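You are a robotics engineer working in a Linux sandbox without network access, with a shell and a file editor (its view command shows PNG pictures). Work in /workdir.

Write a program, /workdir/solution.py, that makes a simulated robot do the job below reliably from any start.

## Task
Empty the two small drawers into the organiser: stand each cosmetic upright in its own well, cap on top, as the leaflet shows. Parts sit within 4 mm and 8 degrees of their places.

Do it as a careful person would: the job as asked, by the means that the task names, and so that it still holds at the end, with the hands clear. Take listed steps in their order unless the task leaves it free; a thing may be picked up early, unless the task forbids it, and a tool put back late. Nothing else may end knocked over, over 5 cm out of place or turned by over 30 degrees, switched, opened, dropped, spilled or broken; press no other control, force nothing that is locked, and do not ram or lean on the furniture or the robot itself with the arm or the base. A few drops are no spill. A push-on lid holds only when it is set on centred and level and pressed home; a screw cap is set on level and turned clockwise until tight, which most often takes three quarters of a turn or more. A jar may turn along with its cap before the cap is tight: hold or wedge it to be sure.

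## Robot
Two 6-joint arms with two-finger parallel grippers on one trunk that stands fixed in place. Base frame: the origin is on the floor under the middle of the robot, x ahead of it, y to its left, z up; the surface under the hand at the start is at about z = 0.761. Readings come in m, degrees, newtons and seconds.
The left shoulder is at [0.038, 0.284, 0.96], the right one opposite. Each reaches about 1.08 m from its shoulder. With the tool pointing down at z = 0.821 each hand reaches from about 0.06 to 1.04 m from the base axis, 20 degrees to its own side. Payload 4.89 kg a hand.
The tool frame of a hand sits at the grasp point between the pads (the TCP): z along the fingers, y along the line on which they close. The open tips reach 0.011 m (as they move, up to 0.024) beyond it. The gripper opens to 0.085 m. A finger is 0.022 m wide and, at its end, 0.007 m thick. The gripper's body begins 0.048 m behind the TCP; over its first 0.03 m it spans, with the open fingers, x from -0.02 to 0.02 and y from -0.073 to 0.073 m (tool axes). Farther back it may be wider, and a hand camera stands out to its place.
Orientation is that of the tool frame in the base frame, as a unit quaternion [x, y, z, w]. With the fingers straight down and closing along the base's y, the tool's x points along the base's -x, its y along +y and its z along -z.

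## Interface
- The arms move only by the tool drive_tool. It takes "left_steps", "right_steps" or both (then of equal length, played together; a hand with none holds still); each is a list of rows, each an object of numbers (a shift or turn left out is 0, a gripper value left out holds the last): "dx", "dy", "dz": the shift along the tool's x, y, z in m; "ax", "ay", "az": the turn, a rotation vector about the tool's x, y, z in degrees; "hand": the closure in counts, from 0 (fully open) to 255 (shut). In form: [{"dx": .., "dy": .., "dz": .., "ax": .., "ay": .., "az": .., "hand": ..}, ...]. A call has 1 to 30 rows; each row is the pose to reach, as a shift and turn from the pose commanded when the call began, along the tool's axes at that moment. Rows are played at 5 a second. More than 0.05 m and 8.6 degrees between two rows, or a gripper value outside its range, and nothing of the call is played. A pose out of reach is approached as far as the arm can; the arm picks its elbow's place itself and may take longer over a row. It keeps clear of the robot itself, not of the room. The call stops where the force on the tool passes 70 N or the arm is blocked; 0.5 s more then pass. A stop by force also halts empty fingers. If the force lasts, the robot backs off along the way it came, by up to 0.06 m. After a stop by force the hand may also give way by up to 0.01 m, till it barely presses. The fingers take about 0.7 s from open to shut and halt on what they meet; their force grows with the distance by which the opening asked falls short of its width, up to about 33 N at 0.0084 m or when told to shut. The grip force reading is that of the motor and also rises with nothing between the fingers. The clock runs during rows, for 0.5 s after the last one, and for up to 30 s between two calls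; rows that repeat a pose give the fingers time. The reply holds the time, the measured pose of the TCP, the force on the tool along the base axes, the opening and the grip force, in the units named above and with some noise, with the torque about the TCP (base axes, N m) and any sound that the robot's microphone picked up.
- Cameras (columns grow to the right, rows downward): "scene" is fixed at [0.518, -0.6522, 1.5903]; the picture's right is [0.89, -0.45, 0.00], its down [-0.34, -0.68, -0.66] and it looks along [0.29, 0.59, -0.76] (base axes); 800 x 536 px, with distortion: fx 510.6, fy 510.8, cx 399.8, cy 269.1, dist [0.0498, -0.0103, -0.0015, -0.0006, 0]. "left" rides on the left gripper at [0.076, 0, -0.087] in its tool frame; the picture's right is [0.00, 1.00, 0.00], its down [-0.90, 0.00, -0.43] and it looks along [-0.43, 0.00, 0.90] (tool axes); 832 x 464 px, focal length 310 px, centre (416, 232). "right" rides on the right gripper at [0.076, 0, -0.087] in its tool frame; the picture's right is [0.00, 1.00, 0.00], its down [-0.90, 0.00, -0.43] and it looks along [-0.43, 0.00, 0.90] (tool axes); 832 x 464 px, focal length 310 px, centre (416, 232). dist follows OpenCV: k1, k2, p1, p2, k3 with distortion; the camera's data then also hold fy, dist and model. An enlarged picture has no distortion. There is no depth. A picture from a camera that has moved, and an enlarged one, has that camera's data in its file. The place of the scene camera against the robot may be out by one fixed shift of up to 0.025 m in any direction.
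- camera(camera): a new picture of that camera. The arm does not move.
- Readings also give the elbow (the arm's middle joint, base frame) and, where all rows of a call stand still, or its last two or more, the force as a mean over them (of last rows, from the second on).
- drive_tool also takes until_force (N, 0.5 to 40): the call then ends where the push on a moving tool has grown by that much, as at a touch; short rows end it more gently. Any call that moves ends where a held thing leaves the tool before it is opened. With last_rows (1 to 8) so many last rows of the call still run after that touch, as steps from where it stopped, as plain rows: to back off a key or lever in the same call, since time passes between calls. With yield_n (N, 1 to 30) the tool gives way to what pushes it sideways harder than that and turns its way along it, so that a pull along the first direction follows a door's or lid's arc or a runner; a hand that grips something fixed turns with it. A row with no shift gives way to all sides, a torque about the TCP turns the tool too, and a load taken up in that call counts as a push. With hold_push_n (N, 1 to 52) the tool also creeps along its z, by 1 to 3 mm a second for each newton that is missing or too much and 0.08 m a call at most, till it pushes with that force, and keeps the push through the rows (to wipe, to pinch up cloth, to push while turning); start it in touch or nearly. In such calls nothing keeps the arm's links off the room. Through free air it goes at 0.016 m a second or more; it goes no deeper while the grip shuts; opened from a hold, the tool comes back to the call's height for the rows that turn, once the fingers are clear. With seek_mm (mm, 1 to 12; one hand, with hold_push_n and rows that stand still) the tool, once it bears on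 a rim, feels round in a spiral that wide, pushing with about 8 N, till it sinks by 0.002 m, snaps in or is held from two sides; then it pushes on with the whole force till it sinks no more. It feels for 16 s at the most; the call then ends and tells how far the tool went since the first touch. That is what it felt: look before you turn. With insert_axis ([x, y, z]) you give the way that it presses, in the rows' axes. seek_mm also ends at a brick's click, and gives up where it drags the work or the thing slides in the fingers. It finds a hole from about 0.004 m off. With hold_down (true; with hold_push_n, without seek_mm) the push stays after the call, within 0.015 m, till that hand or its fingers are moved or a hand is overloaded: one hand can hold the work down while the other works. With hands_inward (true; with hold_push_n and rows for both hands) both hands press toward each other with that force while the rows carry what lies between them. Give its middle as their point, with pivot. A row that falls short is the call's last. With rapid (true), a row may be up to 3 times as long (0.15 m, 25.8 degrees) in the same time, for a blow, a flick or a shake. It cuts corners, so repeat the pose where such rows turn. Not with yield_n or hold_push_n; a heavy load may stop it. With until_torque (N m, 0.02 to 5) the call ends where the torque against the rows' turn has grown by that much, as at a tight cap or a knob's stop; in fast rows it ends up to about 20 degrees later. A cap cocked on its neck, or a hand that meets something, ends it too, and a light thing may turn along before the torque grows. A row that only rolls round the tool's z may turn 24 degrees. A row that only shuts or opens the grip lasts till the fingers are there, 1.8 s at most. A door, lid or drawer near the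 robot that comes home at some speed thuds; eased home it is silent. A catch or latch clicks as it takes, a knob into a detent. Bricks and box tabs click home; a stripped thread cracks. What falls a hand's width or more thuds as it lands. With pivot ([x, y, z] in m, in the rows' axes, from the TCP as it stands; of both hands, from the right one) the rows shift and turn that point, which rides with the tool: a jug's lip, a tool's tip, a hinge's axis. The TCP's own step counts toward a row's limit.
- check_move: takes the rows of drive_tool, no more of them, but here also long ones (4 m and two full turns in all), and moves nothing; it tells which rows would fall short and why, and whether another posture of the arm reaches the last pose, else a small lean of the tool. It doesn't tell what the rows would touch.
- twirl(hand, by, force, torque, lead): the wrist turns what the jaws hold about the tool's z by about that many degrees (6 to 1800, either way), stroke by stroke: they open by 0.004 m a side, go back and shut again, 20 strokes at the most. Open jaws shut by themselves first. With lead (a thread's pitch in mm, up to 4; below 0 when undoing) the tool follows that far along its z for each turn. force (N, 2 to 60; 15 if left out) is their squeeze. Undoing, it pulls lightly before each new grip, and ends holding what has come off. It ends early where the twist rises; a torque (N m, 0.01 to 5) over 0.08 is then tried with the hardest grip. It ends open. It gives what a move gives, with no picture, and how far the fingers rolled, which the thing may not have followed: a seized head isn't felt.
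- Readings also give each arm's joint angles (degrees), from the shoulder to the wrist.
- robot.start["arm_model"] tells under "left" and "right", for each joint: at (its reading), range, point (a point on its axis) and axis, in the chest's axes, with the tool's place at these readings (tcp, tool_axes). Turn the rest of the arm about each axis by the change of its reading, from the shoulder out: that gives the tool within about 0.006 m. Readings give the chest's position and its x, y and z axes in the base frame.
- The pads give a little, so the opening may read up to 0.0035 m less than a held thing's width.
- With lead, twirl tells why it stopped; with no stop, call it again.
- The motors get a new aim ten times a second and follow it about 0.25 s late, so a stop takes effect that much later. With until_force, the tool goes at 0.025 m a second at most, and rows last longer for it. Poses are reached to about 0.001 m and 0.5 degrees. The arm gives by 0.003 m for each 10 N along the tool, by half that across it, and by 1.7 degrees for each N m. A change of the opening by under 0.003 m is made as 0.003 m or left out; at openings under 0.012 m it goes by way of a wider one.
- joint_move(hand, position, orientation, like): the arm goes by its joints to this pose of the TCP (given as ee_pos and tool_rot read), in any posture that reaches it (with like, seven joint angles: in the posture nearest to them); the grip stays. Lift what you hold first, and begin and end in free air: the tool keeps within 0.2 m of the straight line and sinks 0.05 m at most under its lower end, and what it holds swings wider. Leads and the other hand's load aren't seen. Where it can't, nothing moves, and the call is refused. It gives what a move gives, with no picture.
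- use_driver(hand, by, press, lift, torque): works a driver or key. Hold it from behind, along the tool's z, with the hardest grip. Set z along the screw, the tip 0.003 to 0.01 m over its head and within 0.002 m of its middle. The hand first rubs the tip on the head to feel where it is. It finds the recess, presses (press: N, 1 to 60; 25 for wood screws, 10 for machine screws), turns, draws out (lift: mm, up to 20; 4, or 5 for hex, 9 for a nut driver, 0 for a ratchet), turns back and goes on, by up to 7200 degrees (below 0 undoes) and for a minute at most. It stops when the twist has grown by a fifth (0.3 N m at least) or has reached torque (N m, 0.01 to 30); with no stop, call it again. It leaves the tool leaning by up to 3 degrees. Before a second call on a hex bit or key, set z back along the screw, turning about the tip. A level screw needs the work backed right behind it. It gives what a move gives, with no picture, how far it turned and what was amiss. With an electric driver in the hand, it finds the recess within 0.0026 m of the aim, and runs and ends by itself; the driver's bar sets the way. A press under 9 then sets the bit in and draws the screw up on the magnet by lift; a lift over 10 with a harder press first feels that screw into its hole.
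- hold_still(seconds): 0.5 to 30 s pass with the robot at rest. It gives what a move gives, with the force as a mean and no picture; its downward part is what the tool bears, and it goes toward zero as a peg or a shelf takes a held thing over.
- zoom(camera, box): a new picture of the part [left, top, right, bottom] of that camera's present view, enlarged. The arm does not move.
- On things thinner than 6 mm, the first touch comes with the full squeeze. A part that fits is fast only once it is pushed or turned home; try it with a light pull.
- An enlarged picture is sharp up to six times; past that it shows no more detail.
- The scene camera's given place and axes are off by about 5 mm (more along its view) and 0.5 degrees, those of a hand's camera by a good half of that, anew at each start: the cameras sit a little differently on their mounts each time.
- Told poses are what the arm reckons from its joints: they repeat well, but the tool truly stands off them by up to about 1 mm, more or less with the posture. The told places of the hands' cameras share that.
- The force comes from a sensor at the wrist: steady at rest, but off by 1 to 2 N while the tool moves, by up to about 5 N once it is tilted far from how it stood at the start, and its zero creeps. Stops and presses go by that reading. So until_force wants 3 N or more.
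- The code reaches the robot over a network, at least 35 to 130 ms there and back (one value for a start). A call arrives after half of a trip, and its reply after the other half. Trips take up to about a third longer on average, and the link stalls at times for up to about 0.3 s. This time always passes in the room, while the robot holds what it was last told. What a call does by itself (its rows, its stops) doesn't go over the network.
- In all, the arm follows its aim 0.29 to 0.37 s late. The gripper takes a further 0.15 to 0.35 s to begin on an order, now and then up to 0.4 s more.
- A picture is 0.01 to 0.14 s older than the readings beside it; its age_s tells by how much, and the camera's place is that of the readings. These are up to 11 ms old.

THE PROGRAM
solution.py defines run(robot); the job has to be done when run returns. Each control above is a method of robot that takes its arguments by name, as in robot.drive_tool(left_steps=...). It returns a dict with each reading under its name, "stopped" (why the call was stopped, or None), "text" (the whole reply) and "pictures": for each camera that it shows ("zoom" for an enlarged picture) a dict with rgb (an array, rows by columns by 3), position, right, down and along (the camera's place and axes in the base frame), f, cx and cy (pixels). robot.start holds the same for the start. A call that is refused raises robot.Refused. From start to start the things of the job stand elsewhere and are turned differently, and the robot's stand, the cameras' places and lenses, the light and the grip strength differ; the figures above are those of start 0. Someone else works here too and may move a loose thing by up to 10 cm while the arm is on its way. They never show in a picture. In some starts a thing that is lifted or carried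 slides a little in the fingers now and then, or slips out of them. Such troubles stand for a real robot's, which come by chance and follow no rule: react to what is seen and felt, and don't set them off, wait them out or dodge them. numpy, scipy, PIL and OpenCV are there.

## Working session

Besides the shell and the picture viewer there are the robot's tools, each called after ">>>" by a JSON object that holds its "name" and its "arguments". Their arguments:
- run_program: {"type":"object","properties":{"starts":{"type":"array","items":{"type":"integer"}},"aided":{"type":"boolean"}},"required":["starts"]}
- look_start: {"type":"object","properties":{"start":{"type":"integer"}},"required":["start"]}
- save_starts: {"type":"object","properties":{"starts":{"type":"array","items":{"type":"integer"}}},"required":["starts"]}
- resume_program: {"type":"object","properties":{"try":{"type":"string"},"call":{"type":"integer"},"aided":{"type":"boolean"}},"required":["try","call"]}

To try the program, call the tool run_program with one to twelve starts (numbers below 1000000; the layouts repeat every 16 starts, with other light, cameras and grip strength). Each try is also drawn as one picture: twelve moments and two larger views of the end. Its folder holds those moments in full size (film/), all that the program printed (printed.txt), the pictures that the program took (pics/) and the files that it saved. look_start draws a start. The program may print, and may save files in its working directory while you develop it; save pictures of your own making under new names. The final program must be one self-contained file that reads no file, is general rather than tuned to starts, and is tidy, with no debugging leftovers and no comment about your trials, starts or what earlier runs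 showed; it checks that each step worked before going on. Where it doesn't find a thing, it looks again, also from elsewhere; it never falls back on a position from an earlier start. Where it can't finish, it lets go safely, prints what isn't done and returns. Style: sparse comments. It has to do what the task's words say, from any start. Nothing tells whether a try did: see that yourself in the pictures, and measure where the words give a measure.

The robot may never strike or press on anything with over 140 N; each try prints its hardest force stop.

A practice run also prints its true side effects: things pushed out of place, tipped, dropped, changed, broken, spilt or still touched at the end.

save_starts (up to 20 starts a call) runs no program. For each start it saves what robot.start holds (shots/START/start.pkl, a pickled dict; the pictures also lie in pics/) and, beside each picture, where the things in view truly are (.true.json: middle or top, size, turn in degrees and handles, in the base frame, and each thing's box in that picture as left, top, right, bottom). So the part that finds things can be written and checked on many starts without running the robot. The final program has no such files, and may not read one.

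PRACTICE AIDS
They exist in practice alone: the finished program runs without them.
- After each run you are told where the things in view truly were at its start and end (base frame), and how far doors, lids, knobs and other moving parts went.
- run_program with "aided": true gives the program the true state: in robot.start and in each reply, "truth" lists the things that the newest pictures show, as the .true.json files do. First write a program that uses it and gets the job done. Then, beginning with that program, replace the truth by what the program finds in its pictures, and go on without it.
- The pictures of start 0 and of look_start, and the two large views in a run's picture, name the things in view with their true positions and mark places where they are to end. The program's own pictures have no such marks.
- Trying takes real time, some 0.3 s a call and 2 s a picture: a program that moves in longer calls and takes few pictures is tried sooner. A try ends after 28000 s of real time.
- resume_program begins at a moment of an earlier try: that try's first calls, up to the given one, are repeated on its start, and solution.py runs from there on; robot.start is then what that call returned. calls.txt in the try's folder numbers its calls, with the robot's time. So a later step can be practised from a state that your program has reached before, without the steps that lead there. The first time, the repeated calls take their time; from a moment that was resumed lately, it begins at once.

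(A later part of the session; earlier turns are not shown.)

View /workdir/m1.png

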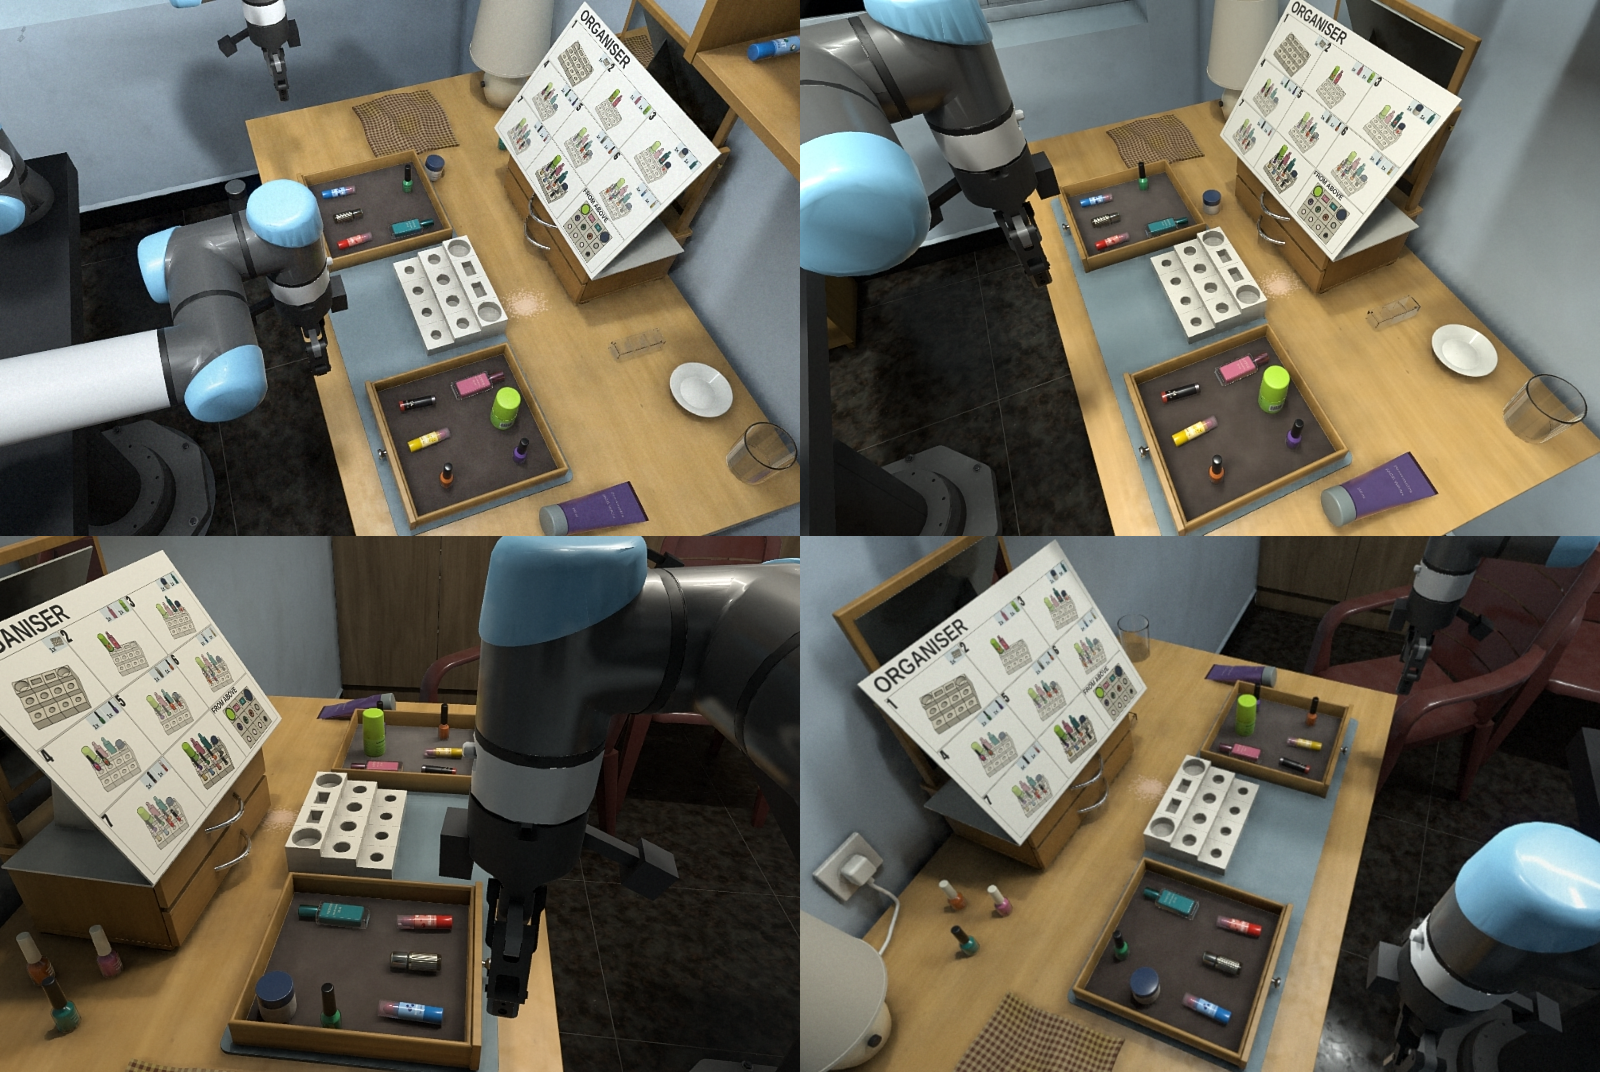

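View /workdir/m2.png

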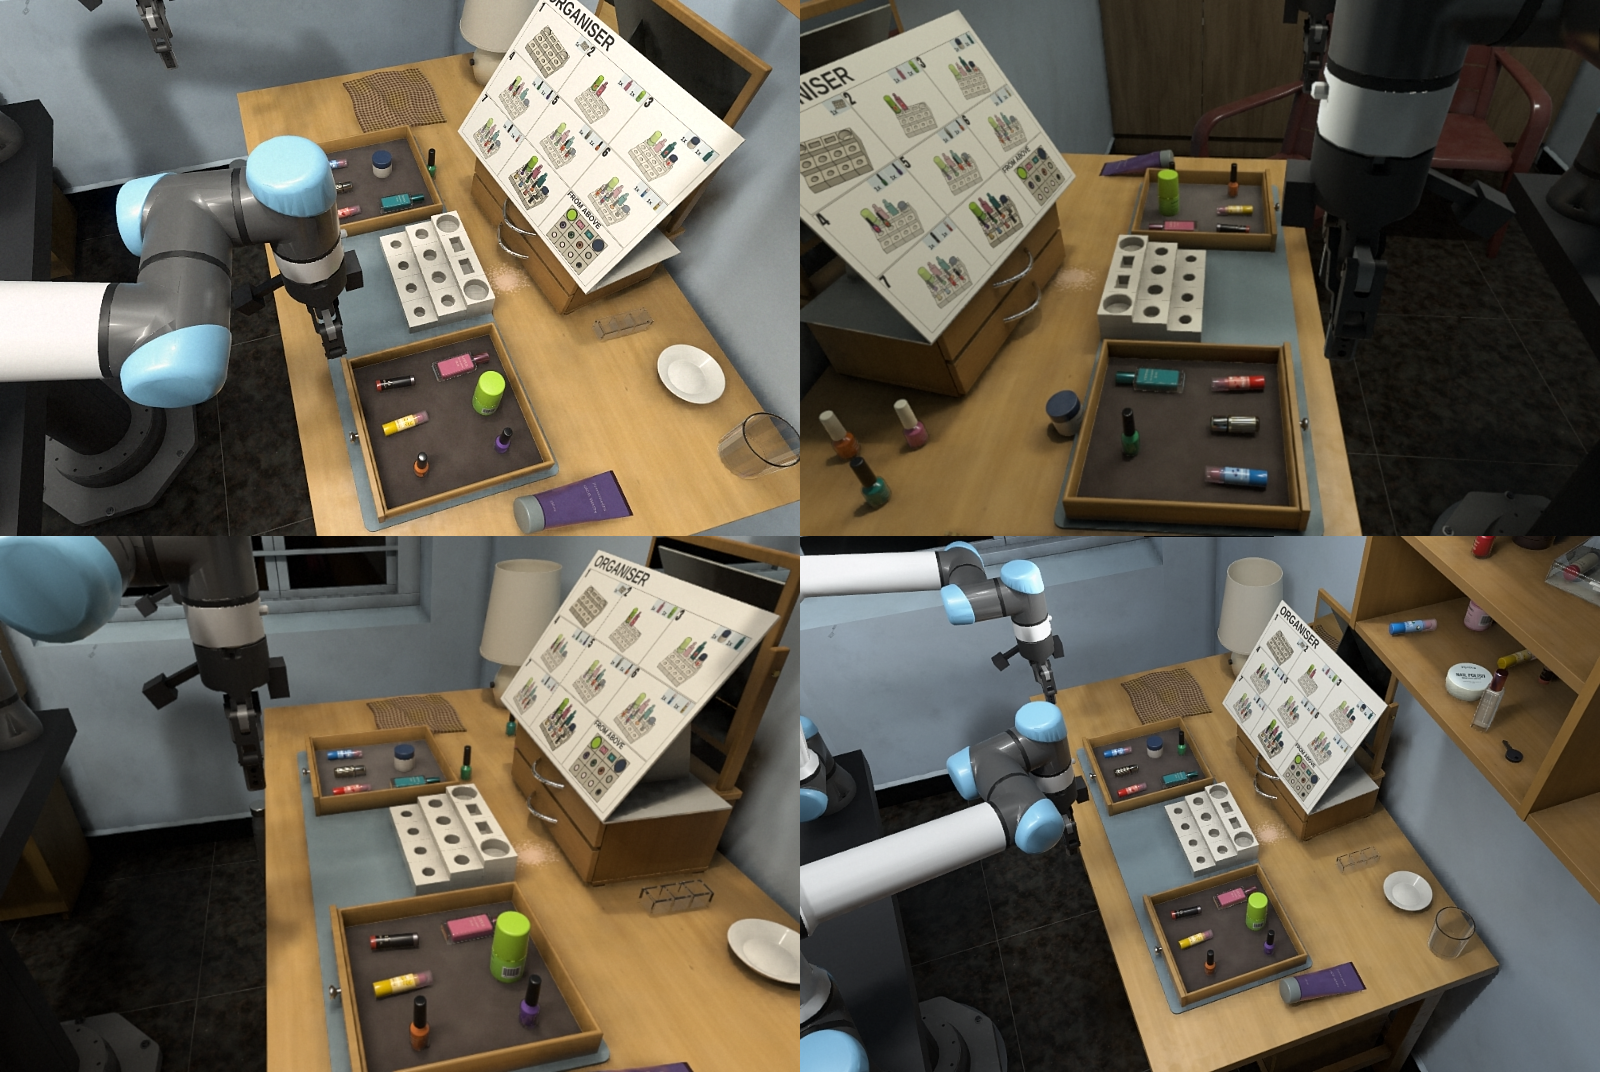

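View /workdir/m3.png

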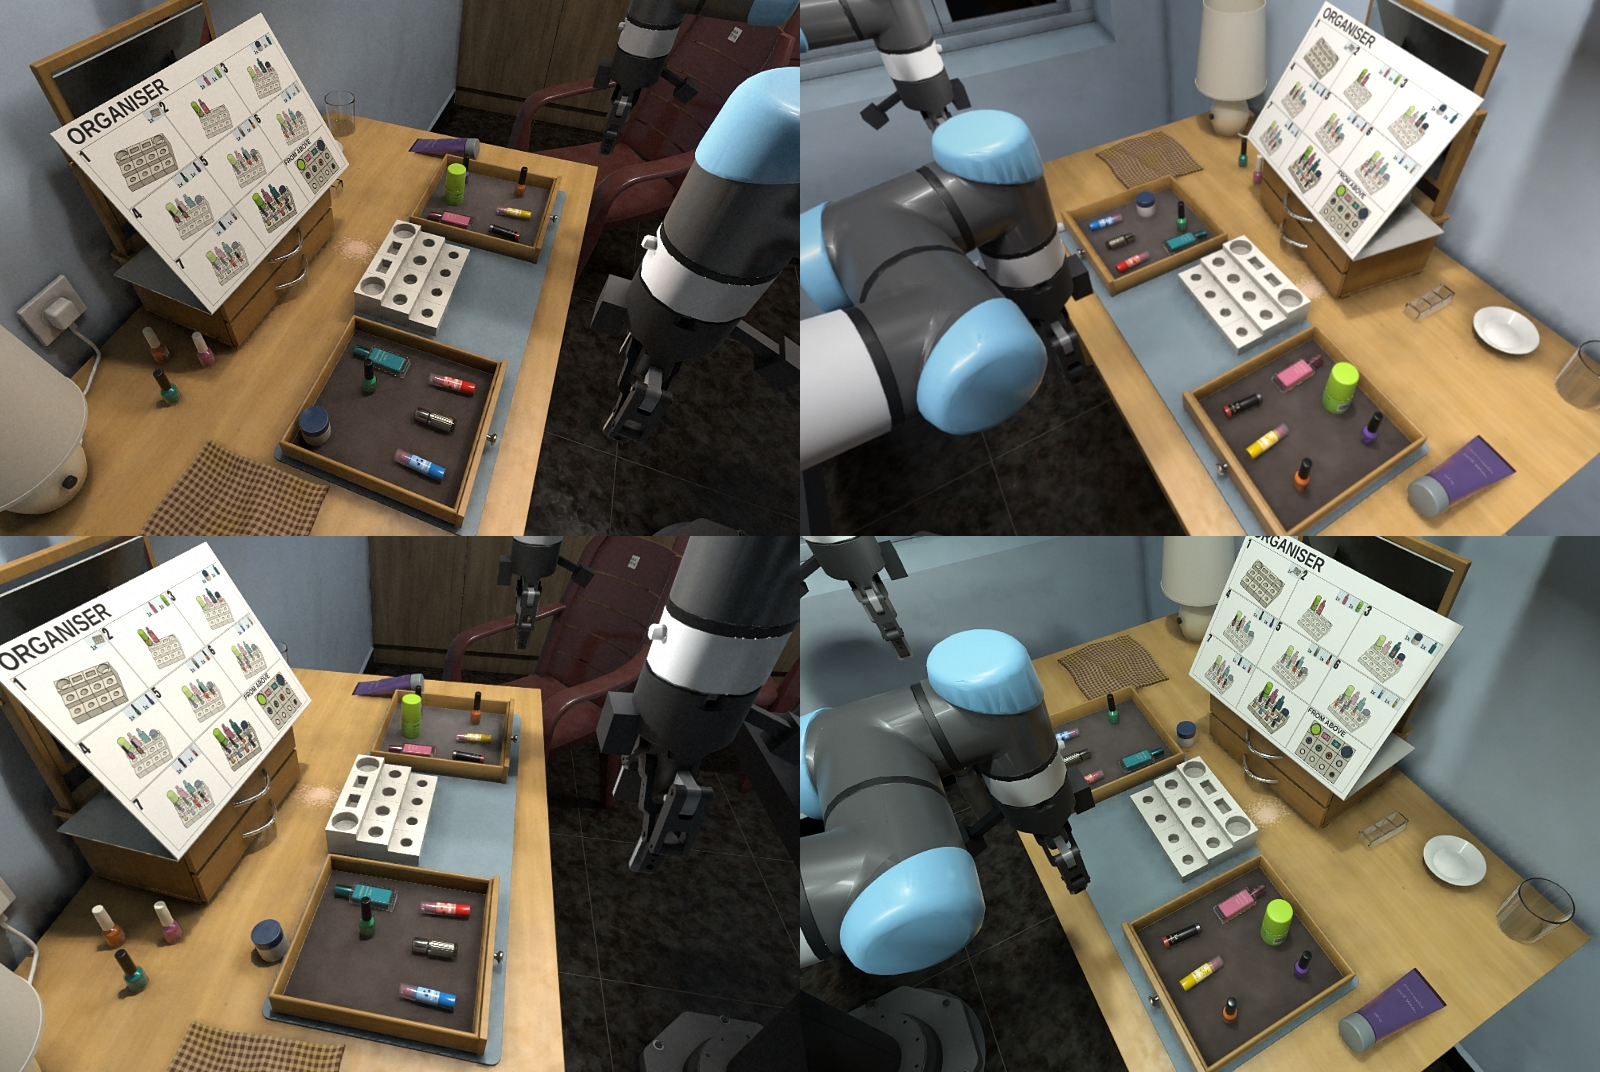

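```bash
cd /workdir; cat > solution.py <<'E'
import numpy as np, pickle
def run(robot):
    print(robot.start.get('truth'))
    for b in [(470,30,730,290),(560,200,640,270),(510,170,590,240),(520,60,620,150),(620,80,720,170),(480,110,580,190),(540,130,620,200),(600,140,690,210),(470,150,550,220)]:
        r=robot.zoom(camera='scene',box=list(b))
    print(r['text'])
    print({k:v for k,v in r['pictures']['zoom'].items() if k!='rgb'}, r['pictures']['zoom']['rgb'].shape)
    r=robot.drive_tool(left_steps=[{'dx':-0.03},{'dx':-0.06}])
    print(r['text']); print(r.keys(), r['pictures'].keys())
    r=robot.check_move(left_steps=[{'dx':-0.3},{'dx':-0.6}])
    print(r)
    r=robot.camera(camera='left')
    print(r['text']); print(r.keys(), r['pictures'].keys())
    r=robot.zoom(camera='left',box=[300,150,500,350])
    print({k:v for k,v in r['pictures']['zoom'].items() if k!='rgb'}, r['pictures']['zoom']['rgb'].shape)
    r=robot.zoom(camera='left',box=[0,0,832,464])
    print({k:v for k,v in r['pictures']['zoom'].items() if k!='rgb'}, r['pictures']['zoom']['rgb'].shape)
E
```

```text
(no output)
```

>>> {"name": "run_program", "arguments": {"starts": [3], "aided": true}}

```text
start 3: the program ran to its end; ended at 3 s after 14 calls; force stops 0; side effects: none; picture: runs/002_start3/film.png
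truly, at the start (base frame, m): cosmetics organiser middle [0.87, -0.127, 0.799], turned -89.0 degrees; banana lip balm middle [0.74, -0.4, 0.785], turned -85.0 degrees; blueberry lip balm middle [0.728, 0.215, 0.785], turned -92.0 degrees; melon lip balm middle [0.728, 0.068, 0.785], turned -84.0 degrees; brick lipstick middle [0.741, -0.329, 0.785], turned -95.0 degrees; lilac nail varnish middle [0.88, -0.474, 0.815], turned -119.0 degrees; mint nail varnish middle [0.971, 0.187, 0.804], turned -17.0 degrees; apricot nail varnish middle [0.745, -0.477, 0.815], turned -69.0 degrees; musk oil roller middle [0.731, 0.14, 0.787], turned -88.0 degrees; lime roll-on middle [0.88, -0.399, 0.821], turned -119.0 degrees; lotus cologne middle [0.862, -0.325, 0.785], turned -87.0 degrees; vetiver cologne middle [0.856, 0.069, 0.785], turned -91.0 degrees; night cream jar middle [0.889, 0.166, 0.799], turned 116.0 degrees; small drawer middle [0.782, 0.143, 0.794], turned -89.0 degrees; checked cloth middle [0.93, 0.412, 0.768], its own corners [[0.832, 0.296, 0.769], [1.038, 0.306, 0.769], [1.024, 0.52, 0.77], [0.816, 0.507, 0.768]], 98% lying open; small drawer middle [0.794, -0.401, 0.794], turned -89.0 degrees
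truly, at the end (base frame, m): cosmetics organiser middle [0.87, -0.127, 0.799], turned -89.0 degrees; banana lip balm middle [0.74, -0.4, 0.785], turned -85.0 degrees; blueberry lip balm middle [0.728, 0.215, 0.785], turned -92.0 degrees; melon lip balm middle [0.728, 0.068, 0.785], turned -84.0 degrees; brick lipstick middle [0.741, -0.329, 0.785], turned -95.0 degrees; lilac nail varnish middle [0.88, -0.474, 0.815], turned -119.0 degrees; mint nail varnish middle [0.971, 0.187, 0.804], turned -17.0 degrees; apricot nail varnish middle [0.745, -0.477, 0.815], turned -69.0 degrees; musk oil roller middle [0.731, 0.14, 0.787], turned -88.0 degrees; lime roll-on middle [0.88, -0.399, 0.821], turned -119.0 degrees; lotus cologne middle [0.862, -0.325, 0.785], turned -87.0 degrees; vetiver cologne middle [0.856, 0.069, 0.785], turned -91.0 degrees; night cream jar middle [0.889, 0.166, 0.799], turned 116.0 degrees; small drawer middle [0.782, 0.143, 0.794], turned -89.0 degrees; checked cloth middle [0.93, 0.412, 0.768], its own corners [[0.832, 0.296, 0.769], [1.038, 0.306, 0.769], [1.024, 0.52, 0.77], [0.816, 0.507, 0.768]], 98% lying open; small drawer middle [0.794, -0.401, 0.794], turned -89.0 degrees
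op_z': [0.774, 0.796]}, {'name': 'lilac nail varnish', 'centre': [0.88, -0.474, 0.815], 'size': [0.024, 0.024, 0.078], 'yaw': -119.0, 'tilt': 0, 'foot_top_z': [0.776, 0.854]}, {'name': 'mint nail varnish', 'centre': [0.971, 0.187, 0.804], 'size': [0.024, 0.024, 0.078], 'yaw': -17.0, 'tilt': 0, 'foot_top_z': [0.765, 0.843]}, {'name': 'apricot nail varnish', 'centre': [0.745, -0.477, 0.815], 'size': [0.024, 0.024, 0.078], 'yaw': -69.0, 'tilt': 0, 'foot_top_z': [0.776, 0.854]}, {'name': 'musk oil roller', 'centre': [0.731, 0.14, 0.787], 'size': [0.022, 0.022, 0.066], 'yaw': -88.0, 'tilt': 90, 'foot_top_z': [0.774, 0.8]}, {'name': 'lime roll-on', 'centre': [0.88, -0.399, 0.821], 'size': [0.044, 0.044, 0.091], 'yaw': -119.0, 'tilt': 0, 'foot_top_z': [0.776, 0.867]}, {'name': 'lotus cologne', 'centre': [0.862, -0.325, 0.785], 'size': [0.032, 0.018, 0.099], 'yaw': -87.0, 'tilt': 90, 'foot_top_z': [0.776, 0.794]}, {'name': 'vetiver cologne', 'centre': [0.856, 0.069, 0.785], 'size': [0.032, 0.018, 0.099], 'yaw': -91.0, 'tilt': 90, 'foot_top_z': [0.776, 0.794]}, {'name': 'night cream jar', 'centre': [0.889, 0.166, 0.799], 'size': [0.044, 0.044, 0.045], 'yaw': 116.0, 'tilt': 0, 'foot_top_z': [0.776, 0.821]}, {'name': 'small drawer', 'centre': [0.782, 0.143, 0.794], 'size': [0.26, 0.296, 0.046], 'yaw': -89.0, 'tilt': 0, 'foot_top_z': [0.771, 0.817], 'handles': [[0.637, 0.14, 0.795]]}, {'name': 'checked cloth', 'centre': [0.93, 0.412, 0.768], 'corners': [[1.024, 0.52, 0.77], [0.816, 0.507, 0.768], [0.832, 0.296, 0.769], [1.038, 0.306, 0.769]], 'top_z': 0.775, 'own_corners': [[0.832, 0.296, 0.769], [1.038, 0.306, 0.769], [1.024, 0.52, 0.77], [0.816, 0.507, 0.768]], 'lies_open': 0.98}, {'name': 'small drawer', 'centre': [0.794, -0.401, 0.794], 'size': [0.26, 0.296, 0.046], 'yaw': -89.0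, 'tilt': 0, 'foot_top_z': [0.771, 0.817], 'handles': [[0.649, -0.404, 0.795]]}], 'pictures': {}}
taken
dict_keys(['stopped', 'text', 'taken', 'truth', 'pictures']) dict_keys(['left'])
{'position': array([0.6453, 0.2231, 1.1126]), 'right': array([-1.3e-03,  1.0e+00, -9.0e-04]), 'down': array([0.9021, 0.0016, 0.4314]), 'along': array([ 4.314e-01, -1.000e-04, -9.021e-01]), 'f': 718.6, 'cx': 453.1, 'cy': 190.2, 'age_s': 0.038} (464, 832, 3)
{'position': array([0.6453, 0.2232, 1.1125]), 'right': array([-1.4e-03,  1.0e+00, -9.0e-04]), 'down': array([0.9021, 0.0016, 0.4315]), 'along': array([ 4.315e-01, -2.000e-04, -9.021e-01]), 'f': 309.7, 'cx': 416.0, 'cy': 232.0, 'age_s': 0.015} (464, 832, 3)
```

```bash
cd /workdir; ls runs runs/002_start3 runs/002_start3/pics; cat runs/002_start3/calls.txt; cut -c1-900 runs/002_start3/printed.txt | tail -n +2
```

```text
runs:
002_start3

runs/002_start3:
calls.txt
film
film.png
pics
printed.txt
solution.py

runs/002_start3/pics:
000_left.json
000_left.png
000_right.json
000_right.png
000_scene.json
000_scene.png
001_zoom.json
001_zoom.png
002_zoom.json
002_zoom.png
003_zoom.json
003_zoom.png
004_zoom.json
004_zoom.png
005_zoom.json
005_zoom.png
006_zoom.json
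006_zoom.png
007_zoom.json
007_zoom.png
008_zoom.json
008_zoom.png
009_zoom.json
009_zoom.png
012_left.json
012_left.png
013_zoom.json
013_zoom.png
014_zoom.json
014_zoom.png
1 0.1 s zoom
2 0.2 s zoom
3 0.4 s zoom
4 0.5 s zoom
5 0.6 s zoom
6 0.7 s zoom
7 0.8 s zoom
8 0.9 s zoom
9 1.1 s zoom
10 2.2 s drive_tool
11 2.3 s check_move
12 2.4 s camera
13 2.5 s zoom
14 2.6 s zoom
7.69 times; it has an f, cx and cy of its own
{'position': array([ 0.4642, -1.1329,  1.5235]), 'right': array([ 0.9523, -0.3052,  0.    ]), 'down': array([-0.1558, -0.4861, -0.8599]), 'along': array([ 0.2625,  0.8189, -0.5105]), 'f': 5416.6, 'cx': -445.9, 'cy': 913.4, 'age_s': 0.03} (538, 800, 3)
time_s: 2.2
left_ee_pos: [0.722, 0.2235, 1.0256]
left_tool_rot: [0.0, 1.0, 0.0, 0.0]
left_ft_force: [-0.2, 0.0, 0.5]
left_moment: [0.0, -0.05, 0.02]
left_width: 0.0851
left_finger_force: 0.0
left_joint angles: [5.3, 26.9, 0.0, 73.6, 100.5, 90.0, 5.3]
left_elbow: [0.2509, 0.395, 1.339]
right_ee_pos: [0.5842, -0.2675, 1.1308]
right_tool_rot: [0.0, 1.0, 0.0, 0.0]
right_ft_force: [0.0, -0.2, 0.2]
right_moment: [0.04, -0.01, -0.01]
right_width: 0.0851
right_finger_force: 0.0
right_joint angles: [2.0, 5.1, 0.0, 86.5, 91.5, 90.0, 2.0]
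right_elbow: [0.097, -0.412, 1.383]
left joints allow a turn about the tool's z of: [180.0, -170.0]
chest position: [0.0001, -0.0001, 0.9601]
chest axes: [[1.0, 0.0, 0.0], [0.0, 1.0, 0.0001], [0.0, -0.0001, 1.0]]
dict_keys(['stopped', 'text', 'time_s', 'left_ee_pos', 'left_tool_rot', 'left_ft_force', 'left_moment', 'left_width', 'left_finger_force', 'left_joint angles', 'left_elbow', 'right_ee_pos', 'right_tool_rot', 'right_ft_force', 'right_moment', 'right_width', 'right_finger_force', 'right_joint angles', 'right_elbow', "left joints allow a turn about the tool's z of", 'chest position', 'chest axes', 'truth', 'pictures']) dict_keys([])
{'stopped': None, 'text': 'left hand would fall short: row 1, 2 (row 1: joint 3 at its end (1 is at the shoulder); short by 0.116 m and 0.0 degrees; no clear posture reaches the last pose from here)', 'left hand would fall short': 'row 1, 2 (row 1: joint 3 at its end (1 is at the shoulder); short by 0.116 m and 0.0 degrees; no clear posture reaches the last pose from here)', 'truth': [{'name': 'cosmetics organiser', 'centre': [0.87, -0.127, 0.799], 'size': [0.216, 0.162, 0.056], 'yaw': -89.0, 'tilt': 0, 'foot_top_z': [0.771, 0.827]}, {'name': 'banana lip balm', 'centre': [0.74, -0.4, 0.785], 'size': [0.019, 0.019, 0.076], 'yaw': -85.0, 'tilt': 90, 'foot_top_z': [0.774, 0.796]}, {'name': 'blueberry lip balm', 'centre': [0.728, 0.215, 0.785], 'size': [0.019, 0.019, 0.076], 'yaw': -92.0, 'tilt': 90, 'foot_top_z': [0.774, 0.796]}, {'name': 'melon lip balm', 'centre': [0.728, 0.068, 0.785], '
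taken
dict_keys(['stopped', 'text', 'taken', 'truth', 'pictures']) dict_keys(['left'])
{'position': array([0.6453, 0.2231, 1.1126]), 'right': array([-1.3e-03,  1.0e+00, -9.0e-04]), 'down': array([0.9021, 0.0016, 0.4314]), 'along': array([ 4.314e-01, -1.000e-04, -9.021e-01]), 'f': 718.6, 'cx': 453.1, 'cy': 190.2, 'age_s': 0.038} (464, 832, 3)
{'position': array([0.6453, 0.2232, 1.1125]), 'right': array([-1.4e-03,  1.0e+00, -9.0e-04]), 'down': array([0.9021, 0.0016, 0.4315]), 'along': array([ 4.315e-01, -2.000e-04, -9.021e-01]), 'f': 309.7, 'cx': 416.0, 'cy': 232.0, 'age_s': 0.015} (464, 832, 3)
```

```bash
cd /workdir; cat > mont.py <<'E'
import cv2,numpy as np,sys
# usage: mont.py out cols scale files...
out,cols,sc=sys.argv[1],int(sys.argv[2]),float(sys.argv[3])
ims=[cv2.imread(f) for f in sys.argv[4:]]
h=max(i.shape[0] for i in ims);w=max(i.shape[1] for i in ims)
T=[]
for f,i in zip(sys.argv[4:],ims):
    t=np.zeros((h,w,3),np.uint8);t[:i.shape[0],:i.shape[1]]=i
    t=cv2.resize(t,None,fx=sc,fy=sc,interpolation=cv2.INTER_AREA)
    cv2.putText(t,f.split('/')[-1][:-4],(3,14),0,0.5,(0,255,255),1)
    T.append(t)
while len(T)%cols:T.append(np.zeros_like(T[0]))
cv2.imwrite(out,np.vstack([np.hstack(T[i:i+cols]) for i in range(0,len(T),cols)]))
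E
python3 mont.py m.png 2 1 runs/002_start3/pics/00{1,2,3,4}_zoom.png
```

```text
(no output)
```

View /workdir/m.png

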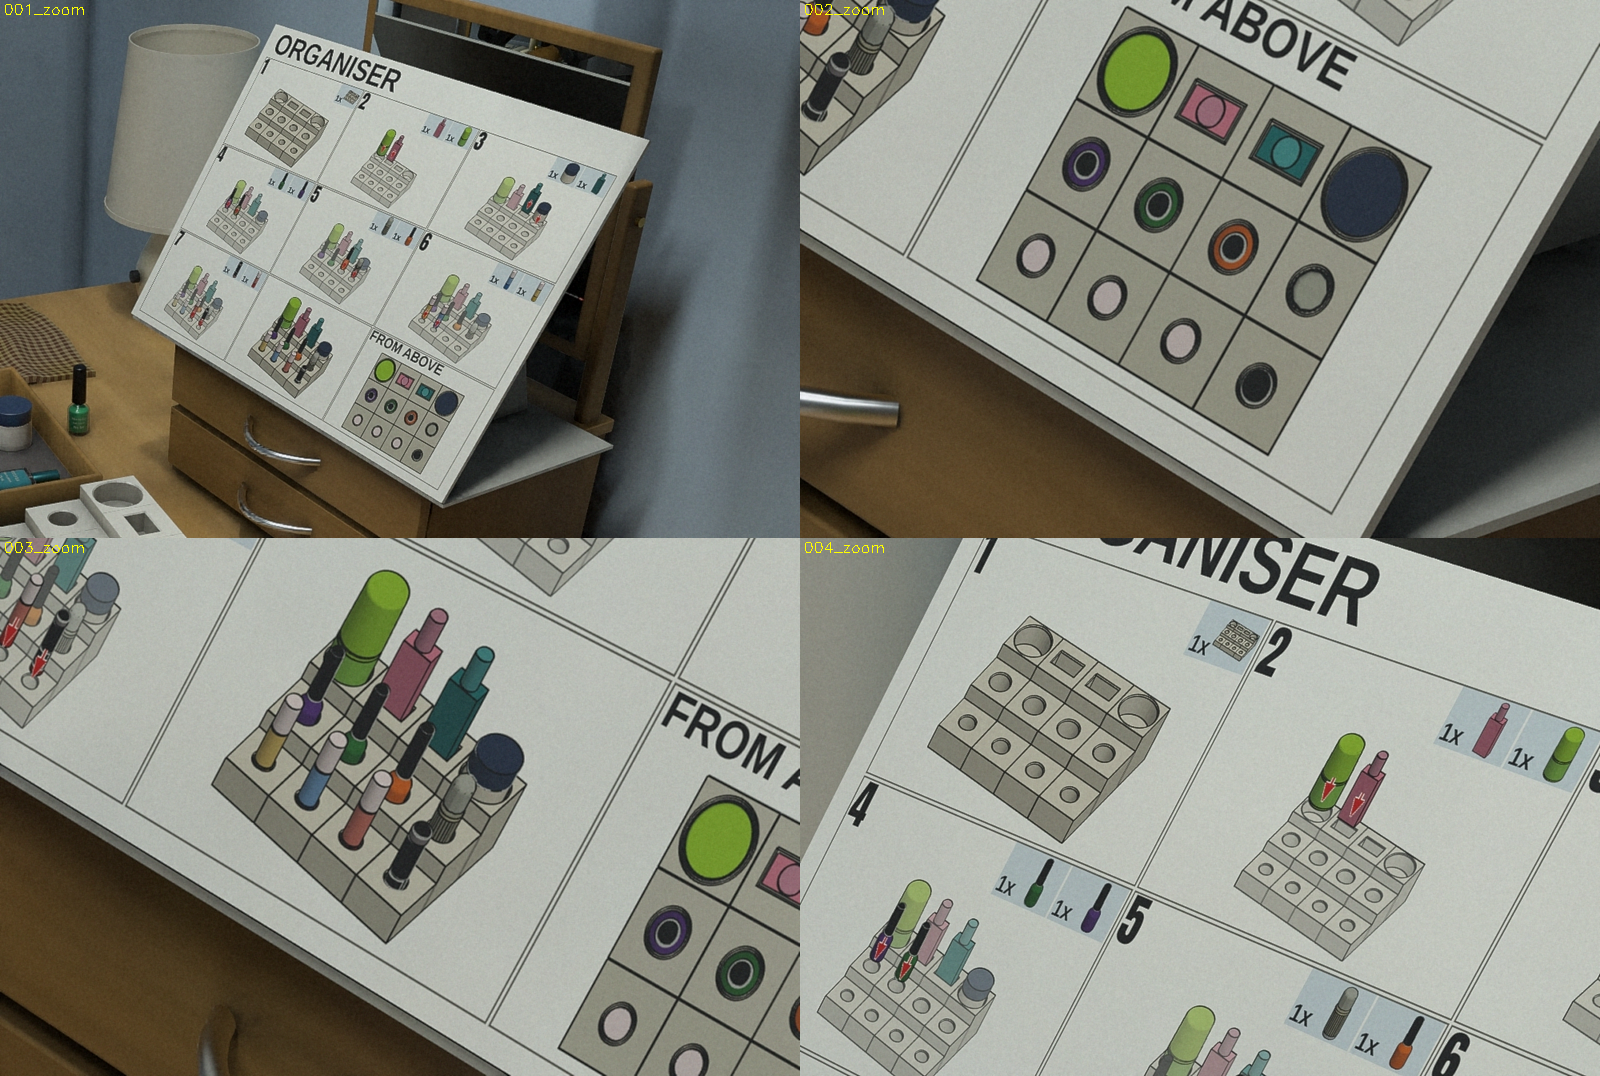

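View /workdir/runs/002_start3/film.png

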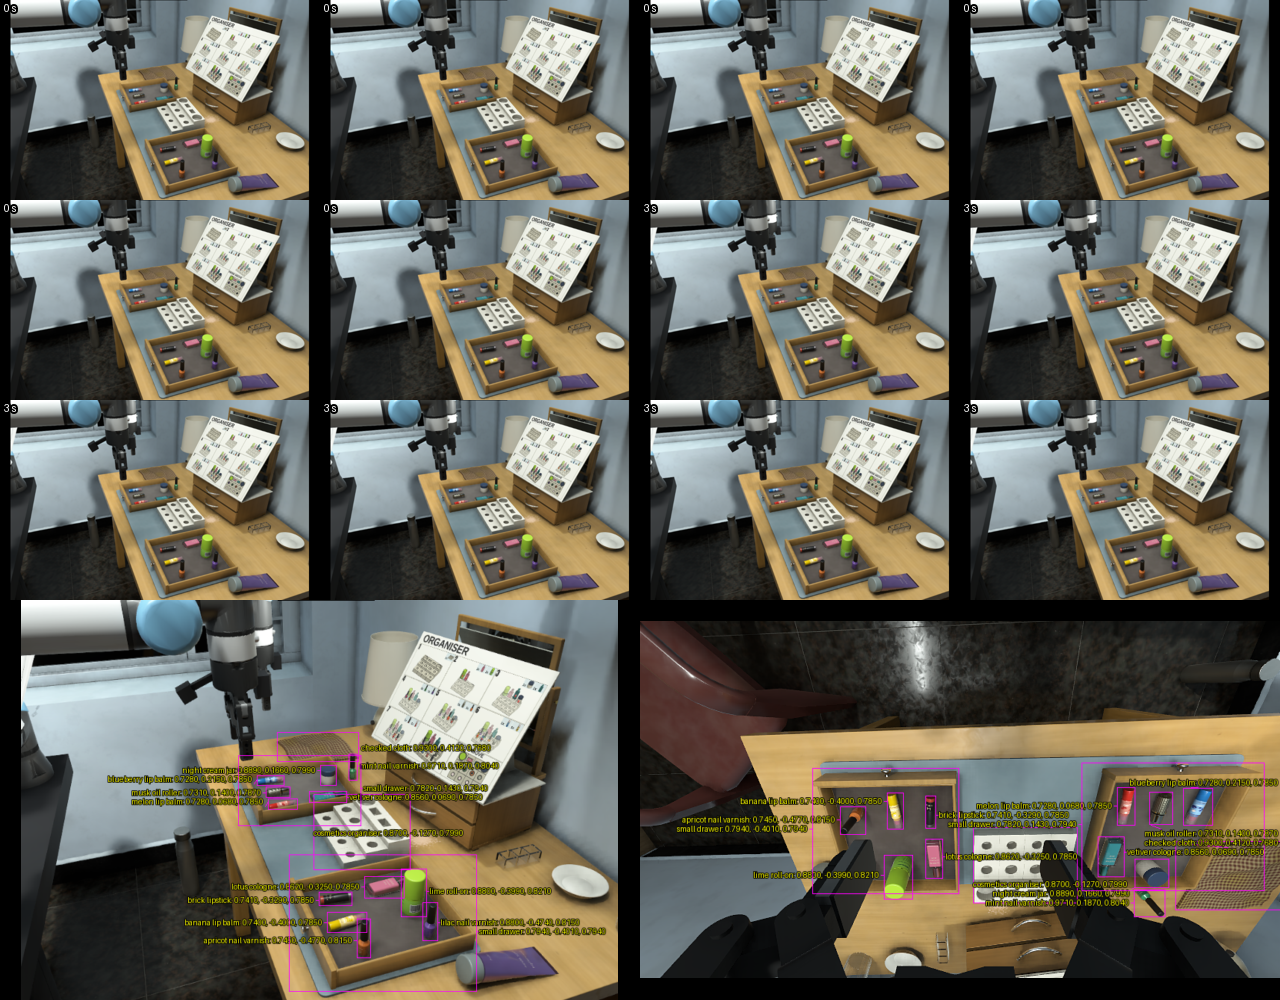

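```bash
mkdir -p /workdir/src /workdir/dev; cd /workdir
cat > dev/kin0.py <<'E'
import numpy as np, cv2, pickle
from scipy.spatial.transform import Rotation as Rot
UP=np.array([0.,0,1])
def unit(v):
    v=np.asarray(v,float); return v/np.linalg.norm(v,axis=-1,keepdims=True)
def wrap(a): return (a+np.pi)%(2*np.pi)-np.pi
class Arm:
    def __init__(s,robot,side):
        s.robot=robot; s.side=side; s.sign=1 if side=='right' else -1
        m=robot.start['arm_model'][side]; P=np.array(m['point']); A=np.array(m['axis'])
        n=A[1]; flat=lambda v: np.linalg.norm(v-n*(v@n))
        s.base=P[0]+np.array(robot.start['chest position'])
        s.upper=flat(P[3]-P[1]); s.fore=flat(P[4]-P[3]); s.offset=abs((P[5]-P[0])@n)
        s.link=abs((P[6]-P[5])@A[5]); s.tool=abs((np.array(m['tcp'])-P[5])@A[6])
        s.lim=np.radians(np.delete(m['range'],2,0))
        s.read(robot.start)
    def read(s,r):
        s.p=np.array(r[s.side+'_ee_pos']); s.R=Rot.from_quat(r[s.side+'_tool_rot']).as_matrix()
        s.q=np.radians(np.delete(r[s.side+'_joint angles'],2)); s.width=r[s.side+'_width']; s.force=np.array(r[s.side+'_ft_force']); s.last=r
    def ik(s,p,R):
        M=np.array([1,s.sign,1]); z=R[...,2]*M; x=R[...,0]*M
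        w=(p-s.base)*M-s.tool*z
        q1=np.arctan2(w[...,1],w[...,0])-np.arcsin(np.minimum(1,s.offset/np.hypot(w[...,0],w[...,1])))
        er=np.stack([np.cos(q1),np.sin(q1),0*q1],-1); el=np.cross(UP,er)
        dot=lambda a,b:(a*b).sum(-1)
        q5=np.arccos(np.clip(dot(z,el),-1,1))
        u=unit(np.cross(z,el)); phi=np.arctan2(-u[...,2],dot(u,er))
        w1=w-s.link*u; r,h=dot(w1,er),w1[...,2]
        c=(r*r+h*h-s.upper**2-s.fore**2)/(2*s.upper*s.fore)
        q3=np.arccos(np.clip(c,-1,1))
        q2=np.arctan2(r,h)-np.arctan2(s.fore*np.sin(q3),s.upper+s.fore*np.cos(q3))
        q6=np.arctan2(dot(np.cross(-u,x),z),dot(-u,x))
        return np.stack([q1,q2,q3,q2+q3-phi,q5,q6],-1)
    def go(s,p,R,hand=None,step=0.04,**kw):
        p=np.asarray(p,float)
        q=s.ik(p,R); n=1
        while True:
            t=np.linspace(0,1,n+1)[:,None]
            P=s.p+t*(p-s.p); z=unit(s.R[:,2]+t*(R[:,2]-s.R[:,2]))
            x=unit(np.cross([0.,1,0],z)); Rs=np.stack([x,np.cross(z,x),z],-1)
            q0=s.ik(s.p,s.R)[5]
            roll=q0+t[:,0]*(q[5]-q0)-s.ik(P,Rs)[:,5]
            Rs=Rs@Rot.from_rotvec(roll[:,None]*UP).as_matrix()
            da=Rot.from_matrix(Rs[:-1].transpose(0,2,1)@Rs[1:]).magnitude().max()
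            if da<np.radians(8) and np.linalg.norm(p-s.p)/n<step: break
            n+=1
        for i in range(1,n+1,30):
            rows=[]
            for pp,RR in zip(P[i:i+30],Rs[i:i+30]):
                d=s.R.T@(pp-s.p); a=Rot.from_matrix(s.R.T@RR).as_rotvec(degrees=True)
                row=dict(zip(('dx','dy','dz','ax','ay','az'),map(float,[*d,*a])))
                if hand is not None: row['hand']=hand
                rows.append(row)
            r=s.robot.drive_tool(**{s.side+'_steps':rows},**kw); s.read(r)
            if r['stopped']: print('stopped',r['stopped']); break
        print(s.side,'err',np.round((s.p-p)*1e3,1),np.round(Rot.from_matrix(s.R.T@R).as_rotvec(degrees=True),2),np.round(np.degrees(s.q-q),1),np.round(np.degrees(q)),s.width,r['time_s'])
        return r
def tool(az,tilt,roll=0):
    return (Rot.from_euler('ZYZ',[az,180-tilt,roll],degrees=True)).as_matrix()
CAM=np.array([0.076,0,-0.087]); LOOK=unit([-0.43,0,0.9])
def view(target,dist,R):
    return np.asarray(target)-R@(CAM+dist*LOOK)
def project(c,P):
    d=np.asarray(P)-c['position']; z=d@c['along']
    return np.stack([c['cx']+c['f']*(d@c['right'])/z,c['cy']+c['f']*(d@c['down'])/z],-1)
def zoomat(robot,name,c,P,size):
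    u,v=project(c,P); h=size/2*c['f']/((P-c['position'])@c['along']); H,W=c['rgb'].shape[:2]; w=h*W/H
    return robot.zoom(camera=name,box=[float(max(0,u-w)),float(max(0,v-h)),float(min(W,u+w)),float(min(H,v+h))])
E
cat dev/kin0.py > solution.py; cat >> solution.py <<'E'
def run(robot):
    T={t['name']:t for t in robot.start['truth']}
    L,R=Arm(robot,'left'),Arm(robot,'right')
    for a in (L,R): print(a.base,a.upper,a.fore,a.offset,a.link,a.tool,np.degrees(a.ik(a.p,a.R)),np.degrees(a.q))
    o=np.array(T['cosmetics organiser']['centre'])
    for az,tilt,roll,d in [(0,0,0,.27),(20,35,0,.27),(20,30,-90,.3),(20,30,90,.3),(20,30,-150,.3)]:
        Q=tool(az,tilt,roll); R.go(view(o,d,Q),Q); c=robot.camera(camera='right')['pictures']['right']
        zoomat(robot,'right',c,o,0.22)
    for a,names in ((R,['brick lipstick','banana lip balm','apricot nail varnish','lotus cologne','lime roll-on','lilac nail varnish']),(L,['blueberry lip balm','musk oil roller','melon lip balm','vetiver cologne','night cream jar','mint nail varnish'])):
        for n in names:
            p=np.array(T[n]['centre'])
            Q=tool(0,-15 if p[0]<.8 else 0,0) if T[n]['tilt']>45 else tool(0,30,0)
            a.go(view(p,.27 if T[n]['tilt']>45 else .33,Q),Q)
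            c=robot.camera(camera=a.side)['pictures'][a.side]
            zoomat(robot,a.side,c,p,0.12)
E
```

```text
(no output)
```

>>> {"name": "run_program", "arguments": {"starts": [3], "aided": true}}

```text
start 3: the program ran to its end; ended at 51 s after 52 calls; force stops 0; side effects: none; picture: runs/003_start3/film.png
truly, at the start (base frame, m): cosmetics organiser middle [0.87, -0.127, 0.799], turned -89.0 degrees; banana lip balm middle [0.74, -0.4, 0.785], turned -85.0 degrees; blueberry lip balm middle [0.728, 0.215, 0.785], turned -92.0 degrees; melon lip balm middle [0.728, 0.068, 0.785], turned -84.0 degrees; brick lipstick middle [0.741, -0.329, 0.785], turned -95.0 degrees; lilac nail varnish middle [0.88, -0.474, 0.815], turned -119.0 degrees; mint nail varnish middle [0.971, 0.187, 0.804], turned -17.0 degrees; apricot nail varnish middle [0.745, -0.477, 0.815], turned -69.0 degrees; musk oil roller middle [0.731, 0.14, 0.787], turned -88.0 degrees; lime roll-on middle [0.88, -0.399, 0.821], turned -119.0 degrees; lotus cologne middle [0.862, -0.325, 0.785], turned -87.0 degrees; vetiver cologne middle [0.856, 0.069, 0.785], turned -91.0 degrees; night cream jar middle [0.889, 0.166, 0.799], turned 116.0 degrees; small drawer middle [0.782, 0.143, 0.794], turned -89.0 degrees; checked cloth middle [0.93, 0.412, 0.768], its own corners [[0.832, 0.296, 0.769], [1.038, 0.306, 0.769], [1.024, 0.52, 0.77], [0.816, 0.507, 0.768]], 98% lying open; small drawer middle [0.794, -0.401, 0.794], turned -89.0 degrees
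truly, at the end (base frame, m): cosmetics organiser middle [0.87, -0.127, 0.799], turned -89.0 degrees; banana lip balm middle [0.74, -0.4, 0.785], turned -85.0 degrees; blueberry lip balm middle [0.728, 0.215, 0.785], turned -92.0 degrees; melon lip balm middle [0.728, 0.068, 0.785], turned -84.0 degrees; brick lipstick middle [0.741, -0.329, 0.785], turned -95.0 degrees; lilac nail varnish middle [0.88, -0.474, 0.815], turned -119.0 degrees; mint nail varnish middle [0.971, 0.187, 0.804], turned -17.0 degrees; apricot nail varnish middle [0.745, -0.477, 0.815], turned -69.0 degrees; musk oil roller middle [0.731, 0.14, 0.787], turned -88.0 degrees; lime roll-on middle [0.88, -0.399, 0.821], turned -119.0 degrees; lotus cologne middle [0.862, -0.325, 0.785], turned -87.0 degrees; vetiver cologne middle [0.856, 0.069, 0.785], turned -91.0 degrees; night cream jar middle [0.889, 0.166, 0.799], turned 116.0 degrees; small drawer middle [0.782, 0.143, 0.794], turned -89.0 degrees; small drawer middle [0.794, -0.401, 0.794], turned -89.0 degrees; face wash tube cap middle [0.897, -0.583, 0.797], turned 90.0 degrees
1 0.42   0.9601] 0.42502281885468046 0.3920008923032152 0.13402481 0.09995029000000004 0.24197381999999995 [  5.90833519  18.9814453   84.92874195 104.02417005  90.01179573
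   5.90832346] [  5.9  19.   84.9 104.   90.    5.9]
[ 0.0601 -0.42    0.9601] 0.4249854461492555 0.39198107090169815 0.13396467999999995 0.09999681000000003 0.24207038999999997 [ 2.02685348  5.05328731 86.49092393 91.54421124 90.          2.02685348] [ 2.   5.1 86.4 91.5 90.   2. ]
right err [-0.   0.1 -0.3] [ 0.   -0.11  0.11] [ 0.   0.1 -0.1 -0.2  0.  -0.1] [11. 49. 46. 96. 90. 11.] 0.0851 2.6
right err [0.  0.2 0.4] [-0.22 -0.05 -0.26] [ 0.1  0.  -0.   0.   0.2  0.3] [  7.  32. 103. 169.  83. -11.] 0.0851 5.0
right err [ 0.5 -0.9 -0.5] [ 0.02  0.04 -0.02] [-0.1  0.   0.1  0.  -0.1 -0.1] [   3.   31.   91.  151.   82. -105.] 0.0851 8.4
right err [-0.8  0.5  0.5] [ 0.16 -0.16 -0.06] [-0.1 -0.1  0.2  0.2 -0.2  0.1] [ 13.  31.  91. 152.  86.  84.] 0.0851 14.0
right err [ 0.3 -0.   0.2] [ 0.42  0.15 -0.01] [ 0.1  0.  -0.3 -0.6  0.3  0. ] [   6.   34.   82.  145.   83. -162.] 0.0851 21.9
right err [-0.5  0.1 -1. ] [ 0.26  0.3  -0.2 ] [-0.1 -0.3  0.6  0.6 -0.2  0.1] [-3. 38. 65. 88. 91. -3.] 0.0851 27.6
right err [ 0.5 -0.3  0.9] [-0.2   0.07 -0.26] [ 0.  -0.1 -0.   0.1  0.1  0.2] [-9. 37. 67. 89. 92. -9.] 0.0851 28.9
right err [ 0.1  0.  -0.1] [ 0.28 -0.09  0.16] [-0.1 -0.  -0.2 -0.4 -0.3 -0.4] [-27.  -0. 131. 158.  77. -24.] 0.0851 31.3
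right err [-0.1  0.   0.9] [ 0.   -0.    0.11] [-0.1 -0.1 -0.1 -0.2  0.  -0.1] [ -3.  41.  64. 105.  90.  -3.] 0.0851 34.8
right err [ 0.4  0.5 -0.7] [ 0.06 -0.09  0.22] [ 0.   0.1 -0.1 -0.  -0.1 -0.2] [-12.  16. 111. 157.  84. -11.] 0.0851 37.5
right err [ 0.9 -0.2  0.4] [-0.06 -0.09 -0.22] [ 0.   0.1 -0.2 -0.1  0.   0.3] [-20.  17. 111. 156.  80. -18.] 0.0851 38.9
left err [-0.3  0.2  0.4] [-0.21  0.07 -0.14] [-0.1 -0.1  0.1  0.1 -0.2 -0.1] [ 5. 39. 63. 87. 89.  5.] 0.0851 40.5
left err [ 0.7  0.8 -1. ] [ 0.33 -0.17  0.16] [ 0.1  0.3 -0.5 -0.4  0.2  0.2] [11. 43. 56. 84. 87. 11.] 0.0851 42.7
left err [-0.5  0.2  0.3] [-0.23  0.18 -0.03] [-0.1 -0.2  0.4  0.4 -0.1  0. ] [16. 48. 48. 82. 86. 16.] 0.0851 44.1
left err [0.3 0.3 0.7] [ 0.   -0.23  0.11] [-0.1  0.1 -0.5 -0.6  0.   0. ] [16. 51. 45. 96. 90. 16.] 0.0851 45.7
left err [-0.  -2.1 -1.2] [-0.2   0.02 -0.3 ] [ 0.1  0.1 -0.1  0.1 -0.1 -0.1] [ 12.  26. 101. 156.  96.  11.] 0.0851 48.4
left err [-0.2  0.8  0.3] [0.06 0.02 0.22] [-0.  -0.1  0.1 -0.1  0.   0.1] [  9.  33.  88. 151.  94.   8.] 0.0851 50.9
```

```bash
cd /workdir; P=runs/003_start3/pics; python3 mont.py m.png 2 1 $P/002_right.png $P/003_zoom.png $P/005_right.png $P/006_zoom.png $P/008_right.png $P/014_right.png; python3 - <<'E'
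import cv2,glob,numpy as np
f=sorted(glob.glob('runs/003_start3/pics/*zoom.png'))[5:]
T=[cv2.imread(x)[:,266:566] for x in f]
cv2.imwrite('m1.png',np.vstack([np.hstack(T[:6]),np.hstack(T[6:])]))
E
```

```text
[ WARN:0@0.036] global loadsave.cpp:275 findDecoder imread_('runs/003_start3/pics/006_zoom.png'): can't open/read file: check file path/integrity
[ WARN:0@0.036] global loadsave.cpp:275 findDecoder imread_('runs/003_start3/pics/008_right.png'): can't open/read file: check file path/integrity
[ WARN:0@0.036] global loadsave.cpp:275 findDecoder imread_('runs/003_start3/pics/014_right.png'): can't open/read file: check file path/integrity
Traceback (most recent call last):
  File "/workdir/mont.py", line 5, in <module>
    h=max(i.shape[0] for i in ims);w=max(i.shape[1] for i in ims)
  File "/workdir/mont.py", line 5, in <genexpr>
    h=max(i.shape[0] for i in ims);w=max(i.shape[1] for i in ims)
          ^^^^^^^
AttributeError: 'NoneType' object has no attribute 'shape'
```

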